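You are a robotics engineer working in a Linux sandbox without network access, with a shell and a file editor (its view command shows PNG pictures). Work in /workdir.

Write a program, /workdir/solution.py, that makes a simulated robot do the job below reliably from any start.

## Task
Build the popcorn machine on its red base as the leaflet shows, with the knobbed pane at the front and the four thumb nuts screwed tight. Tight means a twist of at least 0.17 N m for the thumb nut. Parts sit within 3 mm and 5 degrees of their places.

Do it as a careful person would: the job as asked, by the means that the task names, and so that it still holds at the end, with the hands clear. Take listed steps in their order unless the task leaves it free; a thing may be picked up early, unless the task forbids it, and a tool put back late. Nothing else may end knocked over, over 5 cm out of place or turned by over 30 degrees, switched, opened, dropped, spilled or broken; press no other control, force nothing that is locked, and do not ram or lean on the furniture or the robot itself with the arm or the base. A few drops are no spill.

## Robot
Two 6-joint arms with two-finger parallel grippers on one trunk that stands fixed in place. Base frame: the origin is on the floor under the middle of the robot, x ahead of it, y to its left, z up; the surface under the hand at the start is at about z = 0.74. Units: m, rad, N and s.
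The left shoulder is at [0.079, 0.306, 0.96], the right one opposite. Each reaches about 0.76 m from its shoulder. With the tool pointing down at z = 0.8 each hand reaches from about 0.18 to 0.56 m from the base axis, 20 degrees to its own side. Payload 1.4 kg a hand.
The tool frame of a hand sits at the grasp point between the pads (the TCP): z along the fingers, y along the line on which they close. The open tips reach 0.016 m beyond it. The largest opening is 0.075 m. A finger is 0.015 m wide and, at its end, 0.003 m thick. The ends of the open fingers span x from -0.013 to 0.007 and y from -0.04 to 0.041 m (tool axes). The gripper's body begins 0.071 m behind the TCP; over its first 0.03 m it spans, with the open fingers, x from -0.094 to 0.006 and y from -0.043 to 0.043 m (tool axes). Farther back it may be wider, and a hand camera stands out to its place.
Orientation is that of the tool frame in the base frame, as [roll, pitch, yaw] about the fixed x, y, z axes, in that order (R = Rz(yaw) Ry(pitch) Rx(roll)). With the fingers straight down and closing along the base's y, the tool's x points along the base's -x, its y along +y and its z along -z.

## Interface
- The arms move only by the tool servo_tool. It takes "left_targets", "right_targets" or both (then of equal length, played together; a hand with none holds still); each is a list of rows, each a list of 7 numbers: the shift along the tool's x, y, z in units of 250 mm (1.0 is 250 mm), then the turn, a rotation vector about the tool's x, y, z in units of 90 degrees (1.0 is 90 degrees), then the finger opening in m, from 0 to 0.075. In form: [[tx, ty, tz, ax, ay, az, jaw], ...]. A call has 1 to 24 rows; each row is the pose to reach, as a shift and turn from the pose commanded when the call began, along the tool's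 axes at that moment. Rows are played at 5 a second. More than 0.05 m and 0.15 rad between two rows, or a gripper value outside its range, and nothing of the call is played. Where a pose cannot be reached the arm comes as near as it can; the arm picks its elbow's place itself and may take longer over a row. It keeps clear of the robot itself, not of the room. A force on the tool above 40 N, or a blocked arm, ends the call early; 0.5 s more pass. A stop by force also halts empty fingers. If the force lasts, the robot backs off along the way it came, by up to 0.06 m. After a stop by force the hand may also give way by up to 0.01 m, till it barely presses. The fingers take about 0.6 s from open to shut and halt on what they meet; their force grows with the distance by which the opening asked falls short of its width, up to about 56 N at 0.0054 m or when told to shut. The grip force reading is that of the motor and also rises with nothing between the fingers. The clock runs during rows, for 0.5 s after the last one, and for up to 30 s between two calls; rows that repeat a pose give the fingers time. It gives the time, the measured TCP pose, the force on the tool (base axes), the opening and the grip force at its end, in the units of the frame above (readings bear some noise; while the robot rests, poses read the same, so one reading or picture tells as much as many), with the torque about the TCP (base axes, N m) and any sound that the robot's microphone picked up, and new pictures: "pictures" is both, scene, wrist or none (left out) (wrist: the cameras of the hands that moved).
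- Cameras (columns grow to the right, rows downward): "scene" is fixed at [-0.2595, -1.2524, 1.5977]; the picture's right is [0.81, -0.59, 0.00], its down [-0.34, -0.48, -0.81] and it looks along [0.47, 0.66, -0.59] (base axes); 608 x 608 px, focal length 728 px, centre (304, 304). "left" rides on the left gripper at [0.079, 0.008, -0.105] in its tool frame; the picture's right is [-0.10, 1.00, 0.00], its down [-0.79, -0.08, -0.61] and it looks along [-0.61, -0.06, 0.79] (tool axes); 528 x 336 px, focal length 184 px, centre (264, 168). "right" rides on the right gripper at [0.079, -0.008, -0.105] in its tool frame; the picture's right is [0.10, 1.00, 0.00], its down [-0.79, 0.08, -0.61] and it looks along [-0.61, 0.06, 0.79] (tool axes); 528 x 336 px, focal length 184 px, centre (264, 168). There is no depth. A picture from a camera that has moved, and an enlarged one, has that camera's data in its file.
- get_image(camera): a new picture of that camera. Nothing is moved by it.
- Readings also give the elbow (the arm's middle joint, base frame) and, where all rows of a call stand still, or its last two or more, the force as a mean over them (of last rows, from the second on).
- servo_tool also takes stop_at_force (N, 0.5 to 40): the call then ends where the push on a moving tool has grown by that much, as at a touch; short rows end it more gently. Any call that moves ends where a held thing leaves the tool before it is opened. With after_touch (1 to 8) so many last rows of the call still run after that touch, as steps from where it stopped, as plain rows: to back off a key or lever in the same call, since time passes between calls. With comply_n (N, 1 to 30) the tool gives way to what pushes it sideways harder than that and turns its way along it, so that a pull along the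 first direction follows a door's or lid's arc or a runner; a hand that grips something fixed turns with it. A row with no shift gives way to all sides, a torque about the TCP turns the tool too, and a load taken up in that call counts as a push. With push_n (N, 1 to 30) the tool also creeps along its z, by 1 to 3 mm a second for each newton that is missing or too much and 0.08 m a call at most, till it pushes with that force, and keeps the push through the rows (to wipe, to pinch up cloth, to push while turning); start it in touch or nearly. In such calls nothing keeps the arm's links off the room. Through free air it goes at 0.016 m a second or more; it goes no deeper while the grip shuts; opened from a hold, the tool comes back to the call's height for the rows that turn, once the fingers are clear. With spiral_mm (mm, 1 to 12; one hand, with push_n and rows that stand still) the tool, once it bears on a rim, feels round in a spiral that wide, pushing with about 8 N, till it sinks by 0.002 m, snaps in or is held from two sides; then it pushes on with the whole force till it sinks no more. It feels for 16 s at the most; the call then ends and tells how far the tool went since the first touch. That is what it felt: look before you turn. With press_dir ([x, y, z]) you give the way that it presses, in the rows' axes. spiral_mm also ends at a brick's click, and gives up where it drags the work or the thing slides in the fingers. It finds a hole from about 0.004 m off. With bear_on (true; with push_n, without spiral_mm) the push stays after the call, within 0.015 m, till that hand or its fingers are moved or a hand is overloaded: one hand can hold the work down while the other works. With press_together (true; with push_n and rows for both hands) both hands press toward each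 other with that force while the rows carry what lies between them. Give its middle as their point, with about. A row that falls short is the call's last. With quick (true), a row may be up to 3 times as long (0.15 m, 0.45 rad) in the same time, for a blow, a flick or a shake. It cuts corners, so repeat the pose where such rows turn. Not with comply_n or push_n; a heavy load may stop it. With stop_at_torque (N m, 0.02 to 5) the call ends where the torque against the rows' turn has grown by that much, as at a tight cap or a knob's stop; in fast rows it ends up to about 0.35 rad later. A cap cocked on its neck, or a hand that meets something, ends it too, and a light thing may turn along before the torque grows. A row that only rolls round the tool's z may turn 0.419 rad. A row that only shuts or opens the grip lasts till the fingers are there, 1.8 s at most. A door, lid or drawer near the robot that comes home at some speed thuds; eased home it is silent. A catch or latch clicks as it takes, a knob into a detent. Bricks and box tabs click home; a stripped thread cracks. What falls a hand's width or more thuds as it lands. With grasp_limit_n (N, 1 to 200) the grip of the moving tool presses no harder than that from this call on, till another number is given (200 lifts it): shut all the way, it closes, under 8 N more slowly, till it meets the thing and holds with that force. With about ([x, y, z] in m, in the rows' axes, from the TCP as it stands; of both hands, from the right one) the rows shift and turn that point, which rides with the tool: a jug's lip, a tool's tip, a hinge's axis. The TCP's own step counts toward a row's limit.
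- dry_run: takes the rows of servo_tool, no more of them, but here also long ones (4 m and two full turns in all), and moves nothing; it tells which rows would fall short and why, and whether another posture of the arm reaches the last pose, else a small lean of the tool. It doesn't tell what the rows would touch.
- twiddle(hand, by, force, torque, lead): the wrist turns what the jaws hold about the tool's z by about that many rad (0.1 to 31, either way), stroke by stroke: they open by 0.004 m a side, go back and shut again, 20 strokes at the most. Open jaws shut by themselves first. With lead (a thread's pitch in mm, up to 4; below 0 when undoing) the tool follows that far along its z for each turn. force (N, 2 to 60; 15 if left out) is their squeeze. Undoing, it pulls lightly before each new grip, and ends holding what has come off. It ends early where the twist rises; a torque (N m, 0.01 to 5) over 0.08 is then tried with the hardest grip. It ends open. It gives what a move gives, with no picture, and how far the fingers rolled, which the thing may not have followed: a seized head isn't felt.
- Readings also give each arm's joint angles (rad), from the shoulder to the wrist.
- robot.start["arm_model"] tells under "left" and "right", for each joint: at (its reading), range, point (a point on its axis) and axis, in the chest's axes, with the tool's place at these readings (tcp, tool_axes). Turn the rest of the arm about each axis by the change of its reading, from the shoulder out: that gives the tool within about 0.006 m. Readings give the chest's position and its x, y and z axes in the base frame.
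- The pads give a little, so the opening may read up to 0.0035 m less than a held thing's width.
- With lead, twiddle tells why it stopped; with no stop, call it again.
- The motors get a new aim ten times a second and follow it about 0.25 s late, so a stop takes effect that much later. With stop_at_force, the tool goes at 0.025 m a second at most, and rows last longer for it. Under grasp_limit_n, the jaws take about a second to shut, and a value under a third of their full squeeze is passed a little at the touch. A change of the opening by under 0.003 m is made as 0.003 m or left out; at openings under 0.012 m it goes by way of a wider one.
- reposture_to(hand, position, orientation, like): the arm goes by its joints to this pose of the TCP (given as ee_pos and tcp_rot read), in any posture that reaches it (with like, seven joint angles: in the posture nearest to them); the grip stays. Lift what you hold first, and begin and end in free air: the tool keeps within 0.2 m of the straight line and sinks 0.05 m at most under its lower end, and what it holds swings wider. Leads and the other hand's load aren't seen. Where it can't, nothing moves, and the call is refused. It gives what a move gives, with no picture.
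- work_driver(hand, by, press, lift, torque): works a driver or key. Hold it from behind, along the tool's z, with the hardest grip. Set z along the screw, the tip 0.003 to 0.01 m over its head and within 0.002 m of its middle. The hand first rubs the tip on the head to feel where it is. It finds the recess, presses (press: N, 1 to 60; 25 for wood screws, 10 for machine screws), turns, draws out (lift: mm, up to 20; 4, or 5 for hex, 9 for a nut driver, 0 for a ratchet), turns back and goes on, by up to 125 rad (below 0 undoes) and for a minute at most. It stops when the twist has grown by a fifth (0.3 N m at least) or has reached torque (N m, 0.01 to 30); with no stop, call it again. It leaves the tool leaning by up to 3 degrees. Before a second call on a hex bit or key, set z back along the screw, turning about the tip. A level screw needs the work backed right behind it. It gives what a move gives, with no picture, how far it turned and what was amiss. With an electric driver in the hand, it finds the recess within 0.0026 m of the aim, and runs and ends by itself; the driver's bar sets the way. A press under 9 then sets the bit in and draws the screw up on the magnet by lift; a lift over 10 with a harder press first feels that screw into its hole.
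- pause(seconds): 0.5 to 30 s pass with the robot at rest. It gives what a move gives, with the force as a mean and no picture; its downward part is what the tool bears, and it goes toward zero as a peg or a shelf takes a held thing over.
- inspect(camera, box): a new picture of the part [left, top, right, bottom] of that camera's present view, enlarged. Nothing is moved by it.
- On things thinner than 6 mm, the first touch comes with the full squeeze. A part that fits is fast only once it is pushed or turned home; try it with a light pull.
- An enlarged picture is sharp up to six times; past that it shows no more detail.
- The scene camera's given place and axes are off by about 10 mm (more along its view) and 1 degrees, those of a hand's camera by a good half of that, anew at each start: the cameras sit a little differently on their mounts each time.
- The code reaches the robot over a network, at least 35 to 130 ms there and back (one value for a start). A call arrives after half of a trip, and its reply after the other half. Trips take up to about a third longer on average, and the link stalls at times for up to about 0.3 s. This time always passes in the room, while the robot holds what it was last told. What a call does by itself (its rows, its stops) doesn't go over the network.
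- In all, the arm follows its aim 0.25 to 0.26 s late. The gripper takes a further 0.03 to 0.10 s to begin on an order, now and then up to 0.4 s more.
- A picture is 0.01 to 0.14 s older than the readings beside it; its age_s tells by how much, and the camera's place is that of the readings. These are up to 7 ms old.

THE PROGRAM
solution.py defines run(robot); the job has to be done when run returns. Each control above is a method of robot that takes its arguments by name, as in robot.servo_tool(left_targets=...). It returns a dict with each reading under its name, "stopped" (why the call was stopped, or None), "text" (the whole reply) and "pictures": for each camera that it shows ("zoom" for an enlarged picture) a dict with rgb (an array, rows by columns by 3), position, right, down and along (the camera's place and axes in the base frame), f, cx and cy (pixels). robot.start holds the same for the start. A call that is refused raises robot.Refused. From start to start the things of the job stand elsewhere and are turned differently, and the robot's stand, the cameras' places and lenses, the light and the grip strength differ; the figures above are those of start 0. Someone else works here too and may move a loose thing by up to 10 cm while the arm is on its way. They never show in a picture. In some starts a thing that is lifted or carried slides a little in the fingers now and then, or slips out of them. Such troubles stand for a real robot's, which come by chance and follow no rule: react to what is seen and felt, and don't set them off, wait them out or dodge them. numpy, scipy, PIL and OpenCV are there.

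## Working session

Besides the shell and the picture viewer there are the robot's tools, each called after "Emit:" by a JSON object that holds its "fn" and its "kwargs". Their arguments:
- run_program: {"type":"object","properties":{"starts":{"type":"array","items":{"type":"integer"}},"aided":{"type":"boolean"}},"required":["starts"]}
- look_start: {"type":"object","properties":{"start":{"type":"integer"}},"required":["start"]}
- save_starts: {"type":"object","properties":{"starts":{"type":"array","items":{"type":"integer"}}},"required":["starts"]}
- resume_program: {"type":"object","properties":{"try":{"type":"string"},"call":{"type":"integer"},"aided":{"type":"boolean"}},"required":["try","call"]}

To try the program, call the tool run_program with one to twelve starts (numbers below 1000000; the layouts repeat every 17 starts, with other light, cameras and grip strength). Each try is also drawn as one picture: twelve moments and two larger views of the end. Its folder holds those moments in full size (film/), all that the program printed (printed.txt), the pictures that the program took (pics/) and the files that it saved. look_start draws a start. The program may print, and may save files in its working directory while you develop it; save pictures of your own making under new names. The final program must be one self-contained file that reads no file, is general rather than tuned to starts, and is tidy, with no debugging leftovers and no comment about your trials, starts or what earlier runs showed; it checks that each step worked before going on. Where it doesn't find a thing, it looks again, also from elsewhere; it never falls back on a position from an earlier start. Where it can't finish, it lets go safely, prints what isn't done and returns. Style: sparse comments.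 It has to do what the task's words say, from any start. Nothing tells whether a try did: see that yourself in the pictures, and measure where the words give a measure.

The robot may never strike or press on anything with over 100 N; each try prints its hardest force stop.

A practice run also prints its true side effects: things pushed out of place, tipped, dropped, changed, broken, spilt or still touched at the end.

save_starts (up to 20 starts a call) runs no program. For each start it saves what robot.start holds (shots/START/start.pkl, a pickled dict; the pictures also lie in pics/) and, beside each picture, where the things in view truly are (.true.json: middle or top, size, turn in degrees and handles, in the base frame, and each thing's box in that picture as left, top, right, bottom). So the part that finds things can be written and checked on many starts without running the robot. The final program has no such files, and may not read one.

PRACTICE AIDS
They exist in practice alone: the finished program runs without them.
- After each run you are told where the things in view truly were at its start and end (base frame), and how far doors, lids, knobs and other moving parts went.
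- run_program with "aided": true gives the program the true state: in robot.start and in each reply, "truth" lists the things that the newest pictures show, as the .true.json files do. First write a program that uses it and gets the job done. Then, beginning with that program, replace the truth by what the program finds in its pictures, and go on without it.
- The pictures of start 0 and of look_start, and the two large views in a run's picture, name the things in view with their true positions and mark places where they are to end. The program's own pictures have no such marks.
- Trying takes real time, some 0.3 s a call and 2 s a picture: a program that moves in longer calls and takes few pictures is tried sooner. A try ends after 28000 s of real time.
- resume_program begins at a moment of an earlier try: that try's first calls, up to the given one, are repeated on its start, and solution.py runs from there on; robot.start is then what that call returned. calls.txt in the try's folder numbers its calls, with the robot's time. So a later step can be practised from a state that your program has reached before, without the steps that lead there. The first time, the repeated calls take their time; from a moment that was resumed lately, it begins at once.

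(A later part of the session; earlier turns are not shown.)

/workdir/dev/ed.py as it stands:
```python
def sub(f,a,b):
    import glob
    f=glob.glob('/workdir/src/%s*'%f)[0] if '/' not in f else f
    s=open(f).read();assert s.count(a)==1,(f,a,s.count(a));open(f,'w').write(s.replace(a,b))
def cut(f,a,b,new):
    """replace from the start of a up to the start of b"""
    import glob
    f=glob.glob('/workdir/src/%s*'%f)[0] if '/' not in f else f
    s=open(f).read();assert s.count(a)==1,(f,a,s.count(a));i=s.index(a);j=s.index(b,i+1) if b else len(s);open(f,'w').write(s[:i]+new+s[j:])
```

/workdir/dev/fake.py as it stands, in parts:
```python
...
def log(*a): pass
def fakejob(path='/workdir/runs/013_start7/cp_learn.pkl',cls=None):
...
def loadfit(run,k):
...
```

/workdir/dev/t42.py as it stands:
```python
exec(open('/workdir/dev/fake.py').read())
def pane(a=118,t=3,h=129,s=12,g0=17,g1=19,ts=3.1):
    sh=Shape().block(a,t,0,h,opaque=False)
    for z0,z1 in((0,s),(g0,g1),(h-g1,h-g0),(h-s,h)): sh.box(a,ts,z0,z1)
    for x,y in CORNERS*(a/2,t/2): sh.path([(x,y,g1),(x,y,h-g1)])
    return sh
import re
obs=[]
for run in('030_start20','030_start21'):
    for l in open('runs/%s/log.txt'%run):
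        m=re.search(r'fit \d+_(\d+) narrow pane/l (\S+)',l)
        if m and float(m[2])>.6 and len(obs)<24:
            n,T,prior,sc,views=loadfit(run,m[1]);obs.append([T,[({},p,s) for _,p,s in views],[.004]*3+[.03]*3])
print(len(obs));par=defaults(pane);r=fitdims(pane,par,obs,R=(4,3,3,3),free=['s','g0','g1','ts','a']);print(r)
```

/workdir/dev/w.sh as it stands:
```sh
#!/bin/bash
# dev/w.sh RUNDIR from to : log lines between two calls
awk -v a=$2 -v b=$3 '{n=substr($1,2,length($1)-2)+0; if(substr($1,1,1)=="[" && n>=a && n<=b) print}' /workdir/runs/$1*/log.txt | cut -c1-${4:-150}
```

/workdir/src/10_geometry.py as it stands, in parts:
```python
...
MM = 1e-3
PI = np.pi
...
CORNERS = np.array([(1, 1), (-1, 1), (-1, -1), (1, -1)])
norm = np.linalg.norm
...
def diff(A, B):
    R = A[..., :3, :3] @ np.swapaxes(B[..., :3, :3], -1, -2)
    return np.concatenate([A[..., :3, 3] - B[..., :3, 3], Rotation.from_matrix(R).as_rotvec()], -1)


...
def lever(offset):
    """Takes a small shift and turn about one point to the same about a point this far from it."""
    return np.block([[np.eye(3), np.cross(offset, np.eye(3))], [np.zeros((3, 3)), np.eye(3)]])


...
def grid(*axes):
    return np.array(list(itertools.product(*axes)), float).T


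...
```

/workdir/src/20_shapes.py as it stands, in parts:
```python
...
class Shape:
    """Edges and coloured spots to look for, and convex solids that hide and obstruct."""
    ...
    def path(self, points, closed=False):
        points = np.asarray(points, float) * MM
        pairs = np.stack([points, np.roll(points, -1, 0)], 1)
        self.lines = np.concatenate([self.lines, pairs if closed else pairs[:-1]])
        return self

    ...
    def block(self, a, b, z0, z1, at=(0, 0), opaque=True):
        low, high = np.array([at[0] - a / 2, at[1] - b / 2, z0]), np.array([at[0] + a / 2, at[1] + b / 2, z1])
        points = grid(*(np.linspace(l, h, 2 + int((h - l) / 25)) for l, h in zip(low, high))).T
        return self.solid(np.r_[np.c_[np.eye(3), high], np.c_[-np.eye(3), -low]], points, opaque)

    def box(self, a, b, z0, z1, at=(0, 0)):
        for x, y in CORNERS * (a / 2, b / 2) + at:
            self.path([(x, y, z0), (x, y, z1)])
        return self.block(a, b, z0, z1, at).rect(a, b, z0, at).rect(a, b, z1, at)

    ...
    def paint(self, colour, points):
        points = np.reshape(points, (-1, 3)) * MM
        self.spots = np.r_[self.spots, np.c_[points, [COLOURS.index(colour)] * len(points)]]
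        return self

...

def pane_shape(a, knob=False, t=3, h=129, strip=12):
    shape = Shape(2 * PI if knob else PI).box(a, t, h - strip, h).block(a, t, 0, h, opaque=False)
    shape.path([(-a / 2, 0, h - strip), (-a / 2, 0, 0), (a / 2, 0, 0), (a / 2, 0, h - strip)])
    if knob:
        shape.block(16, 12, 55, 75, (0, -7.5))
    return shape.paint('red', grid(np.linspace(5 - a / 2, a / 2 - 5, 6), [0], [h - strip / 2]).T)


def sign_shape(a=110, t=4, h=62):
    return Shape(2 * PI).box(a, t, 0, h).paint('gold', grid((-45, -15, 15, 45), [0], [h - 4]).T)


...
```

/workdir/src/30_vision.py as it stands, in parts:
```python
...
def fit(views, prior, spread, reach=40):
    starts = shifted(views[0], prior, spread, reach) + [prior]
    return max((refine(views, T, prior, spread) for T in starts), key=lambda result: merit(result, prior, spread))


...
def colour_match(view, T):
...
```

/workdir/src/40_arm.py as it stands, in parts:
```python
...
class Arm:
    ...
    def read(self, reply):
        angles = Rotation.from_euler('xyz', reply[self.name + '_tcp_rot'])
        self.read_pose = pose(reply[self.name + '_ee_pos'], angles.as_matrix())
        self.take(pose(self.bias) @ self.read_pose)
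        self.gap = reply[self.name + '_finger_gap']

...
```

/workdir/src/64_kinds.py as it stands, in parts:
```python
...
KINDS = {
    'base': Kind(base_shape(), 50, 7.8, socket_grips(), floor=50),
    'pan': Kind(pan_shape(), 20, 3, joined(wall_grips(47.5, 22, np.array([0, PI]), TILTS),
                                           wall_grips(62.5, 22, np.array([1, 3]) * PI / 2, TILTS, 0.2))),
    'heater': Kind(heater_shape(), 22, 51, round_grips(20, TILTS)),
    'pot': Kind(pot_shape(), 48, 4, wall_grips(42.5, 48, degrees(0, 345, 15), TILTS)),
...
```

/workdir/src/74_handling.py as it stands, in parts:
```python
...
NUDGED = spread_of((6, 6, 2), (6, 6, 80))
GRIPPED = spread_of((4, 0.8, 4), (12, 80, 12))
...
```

```bash
cd /workdir && sed -i "s/free=\['s','g0','g1','ts','a'\]/free=['s','g0','g1','a']/" dev/t42.py && python dev/t42.py | head -2; cat > /tmp/e9.py <<'E'
exec(open('/workdir/dev/ed.py').read())
cut('20',"def pane_shape(","def sign_shape(",'''def pane_shape(a, knob=False, t=3, h=129):
    shape = Shape(2 * PI if knob else PI).block(a, t, 0, h, opaque=False)
    for z0, z1 in ((0, 12), (16.5, 18.5)):
        shape.box(a, t, z0, z1).box(a, t, h - z1, h - z0)
    for x, y in CORNERS * (a / 2, t / 2):
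        shape.path([(x, y, 18.5), (x, y, h - 18.5)])
    if knob:
        shape.block(16, 12, 55, 75, (0, -7.5))
    shape.hull = grid(np.linspace(-a / 2, a / 2, 6), (-t / 2, t / 2), np.linspace(0, h, 6)).T * MM
    return shape.paint('red', grid(np.linspace(1 - a / 2, a / 2 - 1, 6), [0], [6, h - 6, h]).T)


''')
E
python /tmp/e9.py; cat > dev/t43.py <<'E'
exec(open('/workdir/dev/fake.py').read())
import re
np.set_printoptions(precision=1,suppress=True)
job=fakejob();print(len(KINDS['wide pane'].shape.hull))
for run in sys.argv[1:]:
  for l in open('runs/%s/log.txt'%run):
    m=re.search(r'fit \d+_(\d+) \w+ pane/r (\S+) (\S+) (.*)',l)
    if m:
        n,T,prior,sc,views=loadfit(run,m[1]);p=views[0][1]
        if p.jaw<.005:
            hand=p.tool;carry=lever(prior[:3,3]-hand[:3,3])@np.kron(np.eye(2),hand[:3,:3]);spread=carry@GRIPPED@carry.T
        else: spread=NUDGED/4
        f=fit(views,prior,spread/4,20);g=fit(views,prior,spread,50)
        print(m[1],round(p.jaw*1000),m[2],m[3],m[4][:40].ljust(40),'| %.2f %.2f'%(f[1],colour_match(views[0],f[0])),diff(f[0],prior)*1000,'%.2f'%g[1],round(norm(diff(g[0],f[0])[3:])*1000))
E
python dev/t43.py 030_start18 030_start21 | head -48
```

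```text
24
s=12.05(0.01), g0=16.05(0.02), g1=18.18(0.01), a=118.40(0.08)
72
155 20 0.46 0.17 [-2.8  0.5  0.6  0.3 -1.4  9.1]          | 0.62 0.09 [-3.1  0.8  0.2 -0.2 -0.2 11. ] 0.62 2
156 20 0.47 0.11 [ 2.   0.2  0.5  0.   0.2 11.9]          | 0.66 0.08 [ 1.7  0.5  0.2 -0.1  0.2 -3.8] 0.66 0
157 2 0.49 0.73 [-0.3  0.7  2.  15.2  2.4 -8.4]          | 0.61 0.35 [-0.4 -0.4  1.3  4.1  0.7 -4. ] 0.60 2
158 2 0.58 0.51 [-1.7 -0.4  0.2 -5.5  6.3 -5. ]          | 0.51 0.38 [ 0.1  0.5  0.1  2.5  0.5 -2.7] 0.52 1
160 2 0.44 0.45 [ -8.4   5.4  -7.6  43.9  83.8 -10.4]    | 0.42 0.43 [ 0.1  1.   0.5  1.7 -6.8 -2.5] 0.43 2
168 2 0.41 0.52 [ -0.7   0.   -0.7   7.2  15.7 -12.7]    | 0.40 0.44 [ 0.7 -0.6  1.1  0.2  3.9  0.3] 0.33 27
176 2 0.45 0.17 [-7.9  2.9  2.6  1.9  8.6 19.7]          | 0.48 0.38 [-0.3  1.4  1.6  2.8 -5.9 -0.6] 0.49 14
184 2 0.42 0.53 [  5.   -3.    1.   -9.4 -25.9 -11. ]    | 0.41 0.44 [ 2.1 -1.2 -0.1 -3.2 -7.  -1.3] 0.42 2
192 2 0.00 0.00 [  51.5  -20.6  -18.7 -175.7 -469.    35 | 0.54 0.44 [ 2.1 -0.6  0.7 -2.9 -9.3 -1. ] 0.56 1
200 2 0.00 0.00 [  51.7  -19.5  -17.7 -171.  -469.9   24 | 0.42 0.44 [-0.1  1.1  1.   3.8 -3.6 -0.7] 0.46 2
208 2 0.41 0.22 [  4.   -1.5   0.2  -3.8 -37.4   6.4]    | 0.48 0.38 [ 1.2 -0.2  1.   0.4 -2.5  0.6] 0.48 6
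216 2 0.00 0.00 [  53.6  -22.3  -16.9 -186.4 -477.    29 | 0.36 0.44 [ 0.9 -0.1  1.6 -0.8 -3.1 -1.9] 0.51 8
224 2 0.00 0.00 [  55.1  -24.6  -18.7 -208.4 -484.6   30 | 0.43 0.39 [-1.7  1.8  1.4  5.3  4.7 -2.5] 0.43 3
232 12 0.60 0.11 [ -6.4   1.    3.1 -17.3 -22.7 -11.2]    | 0.66 0.08 [ 0.1  0.3 -0.   0.  -0.   7.5] 0.66 3
68 20 0.48 0.17 [-1.3  0.3  0.1 -0.1  0.6 10.3]          | 0.47 0.17 [-0.8  0.4  0.1 -0.  -0.4  3.9] 0.48 4
69 20 0.39 0.17 [-0.8 -0.5  0.8  0.2 -0.9  2.6]          | 0.45 0.17 [-1.1  0.7  0.1 -0.1 -0.5  4.5] 0.51 5
70 2 0.49 1.00 [  1.2  -7.1  -1.3 -36.8  -9.9 -11.9]    | 0.53 0.44 [ 0.6  0.8  1.1  3.4 -5.4  0.6] 0.54 2
71 2 0.53 0.67 [  1.5  -0.1   1.7  29.   -7.4 -13.6]    | 0.36 0.35 [ 0.4  3.8  1.3 19.5 -3.3  3.7] 0.46 18
72 2 0.39 0.97 [-4.   0.5  0.1  4.6 30.1 -3.2]          | 0.30 0.37 [  4.2  -1.9   0.7  -6.4 -18.1   3.7] 0.38 6
74 2 0.48 0.82 [-0.3 -0.5  0.8 -5.5 -1.3 -4.7]          | 0.20 0.32 [  2.9  -1.4   0.5  -7.6 -17.1   6.2] 0.37 51
82 2 0.48 1.00 [ -9.6   2.4  -1.6  10.8  54.5 -13.4]    | 0.42 0.42 [ 1.7 -1.   0.4 -4.6 -8.1 -1.3] 0.42 5
90 2 0.54 1.00 [  4.9   0.6   8.9   5.5 -52.8  -4.6]    | 0.41 0.36 [ 2.1 -0.8  1.2 -3.2 -7.9 -1.5] 0.55 18
98 2 0.55 1.00 [ -1.7  -1.    1.2 -12.6   3.7  -7.1]    | 0.55 0.45 [-0.8  0.4  0.7 -0.5  2.3 -3.2] 0.53 3
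106 2 0.59 1.00 [  4.2   0.1   8.4  -3.3 -76.8  -7.8]    | 0.58 0.45 [-1.7 -0.  -0.2  0.4 12.9 -2.8] 0.57 3
114 2 0.58 1.00 [  1.2  -2.6   2.3 -24.7 -19.   -4. ]    | 0.59 0.45 [-1.6  0.3  0.1 -2.1  5.4 -3. ] 0.58 5
122 2 0.48 0.70 [-13.3   3.8  -0.2  25.1  63.3 -14.6]    | 0.43 0.45 [-0.8  0.1  0.6 -0.   3.5 -3.1] 0.48 1
130 12 0.63 0.95 [-0.  -0.   0.3  0.3 -1.   6.3]          | 0.55 0.83 [-0.  -0.1  0.   0.  -0.   7.1] 0.55 6
194 20 0.46 0.52 [-2.6  0.4  0.1 -0.2  0.   9.9]          | 0.47 0.42 [-2.3  0.3  0.1 -0.  -0.4  7.5] 0.45 1
195 20 0.61 0.39 [ 0.9  0.9  4.3  0.  -2.5 -5.8]          | 0.60 0.33 [ 0.2 -0.   0.1 -0.  -0.2 -4.7] 0.54 1
196 2 0.76 1.00 [  1.7  -1.    1.6 -10.7 -11.    0.6]    | 0.73 0.50 [  0.7  -1.5   0.7 -12.9  -4.6   2. ] 0.74 2
197 2 0.69 1.00 [  1.8   1.1   0.    9.  -11.2  -1.8]    | 0.69 0.56 [ 0.3  0.5 -0.2  5.  -1.   0.6] 0.69 7
199 2 0.66 0.31 [  9.2  19.5 -27.7 183.3 -63.6  -6. ]    | 0.58 0.50 [  2.2   1.6  -1.8  16.7 -11.3   3. ] 0.44 14
206 2 0.61 0.48 [ 10.4  22.9 -17.9 191.8 -78.7   4.3]    | 0.35 0.60 [ -1.1  -2.8   1.4 -19.1   6.8  -0.9] 0.42 8
207 2 0.59 0.67 [  25.    -7.1   -3.8    5.7   -2.9 -187 | 0.49 0.00 [ -1.4   1.6  -1.1 -11.3   0.9  13.2] 0.49 7
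209 2 0.58 0.66 [ 11.2  28.1 -24.6 189.6 -72.   -5.8]    | 0.30 0.02 [-0.5  0.9 -0.2  6.2  3.5  0.6] 0.42 43
210 2 0.45 0.16 [-39.6  19.7  -6.4   4.9  -1.2 248.8]    | 0.40 0.00 [  0.3  -0.4  -2.3 -11.1   5.   -2.5] 0.58 7
212 2 0.00 0.00 [  53.7  -54.5  -32.9    9.2   -1.3 -441 | 0.39 0.00 [-3.1  1.1  1.6  7.8  0.8 18.4] 0.38 12
214 2 0.00 0.00 [  53.5  -54.4  -34.     4.5    3.8 -440 | 0.39 0.00 [-3.   1.1  1.6  7.9  0.4 17.3] 0.40 19
```

```bash
cd /workdir && for a in "030_start21 253 321" "030_start20 470 534" "030_start20 636 714" "030_start18 905 993"; do echo == $a; dev/w.sh $a | grep -E "catch|second|sunk|hover|PLACED|view|gap" | cut -c1-110; done
```

```text
== 030_start21 253 321
[263] gap narrow pane 2.2
[269] view left 0.32 0.94 0.0
[278] hover [ -1.4  13.7  -2.   62.5  -2.7 -10.8]
[283] hover [  1.    1.6   0.4  14.5 -17.8  -5. ]
[289] hover [-1.1  0.9  6.4 -2.7 31.1 21.9]
[294] hover [  3.3   0.7  -2.1  -5.3 -32.2 -16.4]
[300] hover [-3.2 -1.   2.5  7.2 38.7 19.7]
[305] hover [  2.1   0.1   0.9   1.4 -22.9  -6.7]
[306]   catch 0.2 3.8 [ 3.8 -0.5 -7.2] [ 0.8  0.6 -0.7]
[311]   second [0.7 1.4 2.2] [-0.2  0.3 -8.5] [-0. -1.  0.] [ 1. -0.  0.]
[312]   catch 0.2 3.0 [ 3.  -1.1 -8.2] [ 1.   0.9 -3.3]
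[313]   sunk [  1.3  -1.9  -2.5 -10.8 -13.9  -1.1]
[314]   sunk [  1.3  -2.3  -2.4 -13.3 -15.9  -1.1]
[320] PLACED narrow pane [ 1.3 -1.2 -0.1 -0.8 -9.8  4.1] 0.31
== 030_start20 470 534
[482] gap narrow pane 2.2
[490] view left 0.29 0.99 0.0
[498] hover [  1.6  -5.   -0.9 -20.8  -6.2  18.5]
[504] hover [ 0.4  0.6 -0.8 -2.3 -5.7 -9.6]
[510] hover [ -0.2   1.3   2.3   1.    4.9 -11.1]
[511]   catch 0.2 -2.3 [-2.3 -5.8 -5.3] [ 0.9 -0.2 -1.2]
[516]   second [-0.7 -3.3  3. ] [ 0.4 -2.3 -9.8] [ 0.  1. -0.] [ 1. -0.  0.]
[517]   catch 0.2 -1.0 [-1.  -3.1  0.1] [ 2.4 -0.6 -2.7]
[518]   catch 0.4 -0.9 [-0.9 -2.5 -0.3] [ 2.3 -0.5 -3.3]
[519]   catch 0.7 0.4 [ 0.4 -2.  -0.1] [ 2.  -0.9 -3.3]
[520]   catch 1.0 1.9 [ 1.9 -2.4 -0.3] [ 1.7 -1.1 -3.2]
[521]   catch 1.3 3.0 [ 3.  -1.6 -0.5] [ 2.6 -1.5 -5.5]
[522]   catch 1.6 4.0 [ 4.  -1.4 -0.5] [ 1.8 -1.9 -4.3]
[523]   catch 1.9 7.5 [ 7.5 -2.8 -3. ] [ 0.4 -1.7 -2. ]
[524]   catch 2.2 7.9 [ 7.9 -3.  -3.6] [ 0.1 -2.3 -1.7]
[526]   sunk [-0.3 -0.3 -0.7 -4.8 -6.9 -3.5]
[527]   sunk [-0.4 -0.4 -0.7 -6.2 -6.3 -0.6]
[533] PLACED narrow pane [  0.6  -1.    1.1   3.2 -14.7  -6.9] 0.61
== 030_start20 636 714
[642] gap knobbed pane 2.3
[652] view left 0.29 1.0 0.0
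[659] hover [  6.2  -0.6  -6.4  -3.2 -31.5  -6.2]
[664] hover [ 0.7  1.   2.9  6.1 -0.1 -4. ]
[669] hover [  2.8   0.9  -1.4  -6.4 -12.7  -0.5]
[674] hover [ 1.7  0.9 -0.4  2.  -2.2 -3.3]
[675]   catch 0.2 -1.8 [-0.1 -1.8 -4.9] [ 0.1  0.4 -0.2]
[680]   second [-4.5 -0.1  4.8] [-4.5  0.4 -8.1] [1. 0. 0.] [0. 1. 0.]
[681]   catch 0.2 -0.0 [-3.4 -0.  -0.1] [ 0.1 -1.  -2.8]
[682]   catch 0.4 0.4 [-2.7  0.4 -0.9] [ 0.5 -1.1 -4. ]
[683]   catch 0.7 0.7 [-2.5  0.7 -1.1] [ 0.7 -1.1 -4.8]
[684]   catch 1.0 2.5 [-2.9  2.5 -1. ] [ 1.1 -1.6 -3.6]
[685]   catch 1.3 3.9 [-2.8  3.9 -0.8] [ 1.4 -1.6 -4.5]
[686]   catch 1.6 8.1 [-2.9  8.1 -1.1] [ 1.8 -2.  -2.7]
[687]   catch 1.9 9.1 [-2.1  9.1 -1.2] [ 2.1 -2.4 -2.9]
[693] hover [  2.6  -1.5  -0.2 -10.3  -9.1  -3. ]
[698] hover [ 0.2  1.6 -0.1 -1.2 -1.  -1.8]
[699]   catch 0.2 1.2 [ 2.9 -1.2 -5. ] [ 0.1  0.3 -0.3]
[704]   second [-2.1 -0.4  4. ] [-2.1  0.8 -9. ] [1. 0. 0.] [-0. -1. -0.]
[705]   catch 0.2 0.4 [ 2.7 -0.4 -6.2] [-0.5 -1.1  0.2]
[706]   sunk [ 0.7  0.8 -0.6 -0.  -0.4  0.5]
[707]   sunk [ 1.4  1.9 -0.6  3.   1.7 -3.2]
[713] PLACED knobbed pane [ 4.9  1.3  0.   7.1 -7.6 -2.3] 1.1
== 030_start18 905 993
[916] gap knobbed pane 2.3
[921] view left 0.27 0.98 0.0
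[929] hover [  2.   -3.1  -1.9 -12.1 -12.3  -5.9]
[935] hover [ 2.1 -0.6  0.1  9.5  0.9  6. ]
[940] hover [-0.8  0.8  1.   1.1 13.3 23.2]
[941]   catch 0.2 3.2 [ 2.2  3.2 -5.5] [ 1.  -0.3 -2.8]
[946]   second [ 0.8 -1.7  6.4] [ 1.1 -4.6 -5.1] [1. 0. 0.] [0. 1. 0.]
[947]   catch 0.2 -1.9 [ 1.9 -1.9 -4.7] [ 1.1 -0.3 -3.1]
[949]   sunk [  0.8  -7.1   2.1 -25.2   1.8   1.1]
[950]   sunk [ -0.8  -5.9   2.1 -23.3   2.4   0.8]
[951]   sunk [  0.3  -7.4   2.4 -23.    2.3   4.3]
[952]   sunk [  0.8  -7.3   2.2 -24.4   2.2   4.6]
[958] hover [ 2.  -0.7 -0.  20.2 -7.9  3.2]
[963] hover [-0.4  3.8 -2.6 -7.8  5.5  8.9]
[968] hover [ -1.4  -0.2   3.  -18.7   4.2   4. ]
[973] hover [-0.8 -0.1 -0.7 -1.9 -2.7 -5. ]
[974]   catch 0.2 -2.6 [ 0.8  2.6 -4.8] [0.2 0.2 0.2]
[979]   second [-3.3  3.3  3.7] [-3.   3.4 -7.6] [1. 0. 0.] [-0. -1. -0.]
[980]   catch 0.2 -2.1 [-3.4  2.1 -2.4] [-0.6  0.6 -2.2]
[981]   catch 0.4 -1.4 [-2.3  1.4 -3.1] [-1.2  0.9 -2.1]
[982]   catch 0.7 -0.8 [-1.6  0.8 -3.1] [-1.4  1.7 -0.9]
[983]   catch 1.0 4.2 [ 1.8 -4.2 -3.5] [-0.6  0.9 -0.7]
[984]   catch 1.3 7.6 [ 3.  -7.6 -7.8] [-0.2  1.3 -0.8]
[985]   sunk [-0.6 -0.2  0.2 -1.6 -2.2 -4.1]
[986]   sunk [-0.6  0.  -0.  -3.6 -0.  -2.8]
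[992] PLACED knobbed pane [ -0.1   2.4   0.1   4.6   1.2 -14.2] 0.43
```

```bash
cd /workdir && wc -l src/*.py
```

```text
   177 src/10_geometry.py
   249 src/20_shapes.py
   186 src/30_vision.py
   175 src/40_arm.py
   139 src/50_world.py
    50 src/60_survey.py
    90 src/62_search.py
    80 src/64_kinds.py
   167 src/70_scene.py
   177 src/74_handling.py
   247 src/76_moving.py
   167 src/78_assembly.py
    85 src/79_screwing.py
   156 src/80_job.py
  2145 total
```

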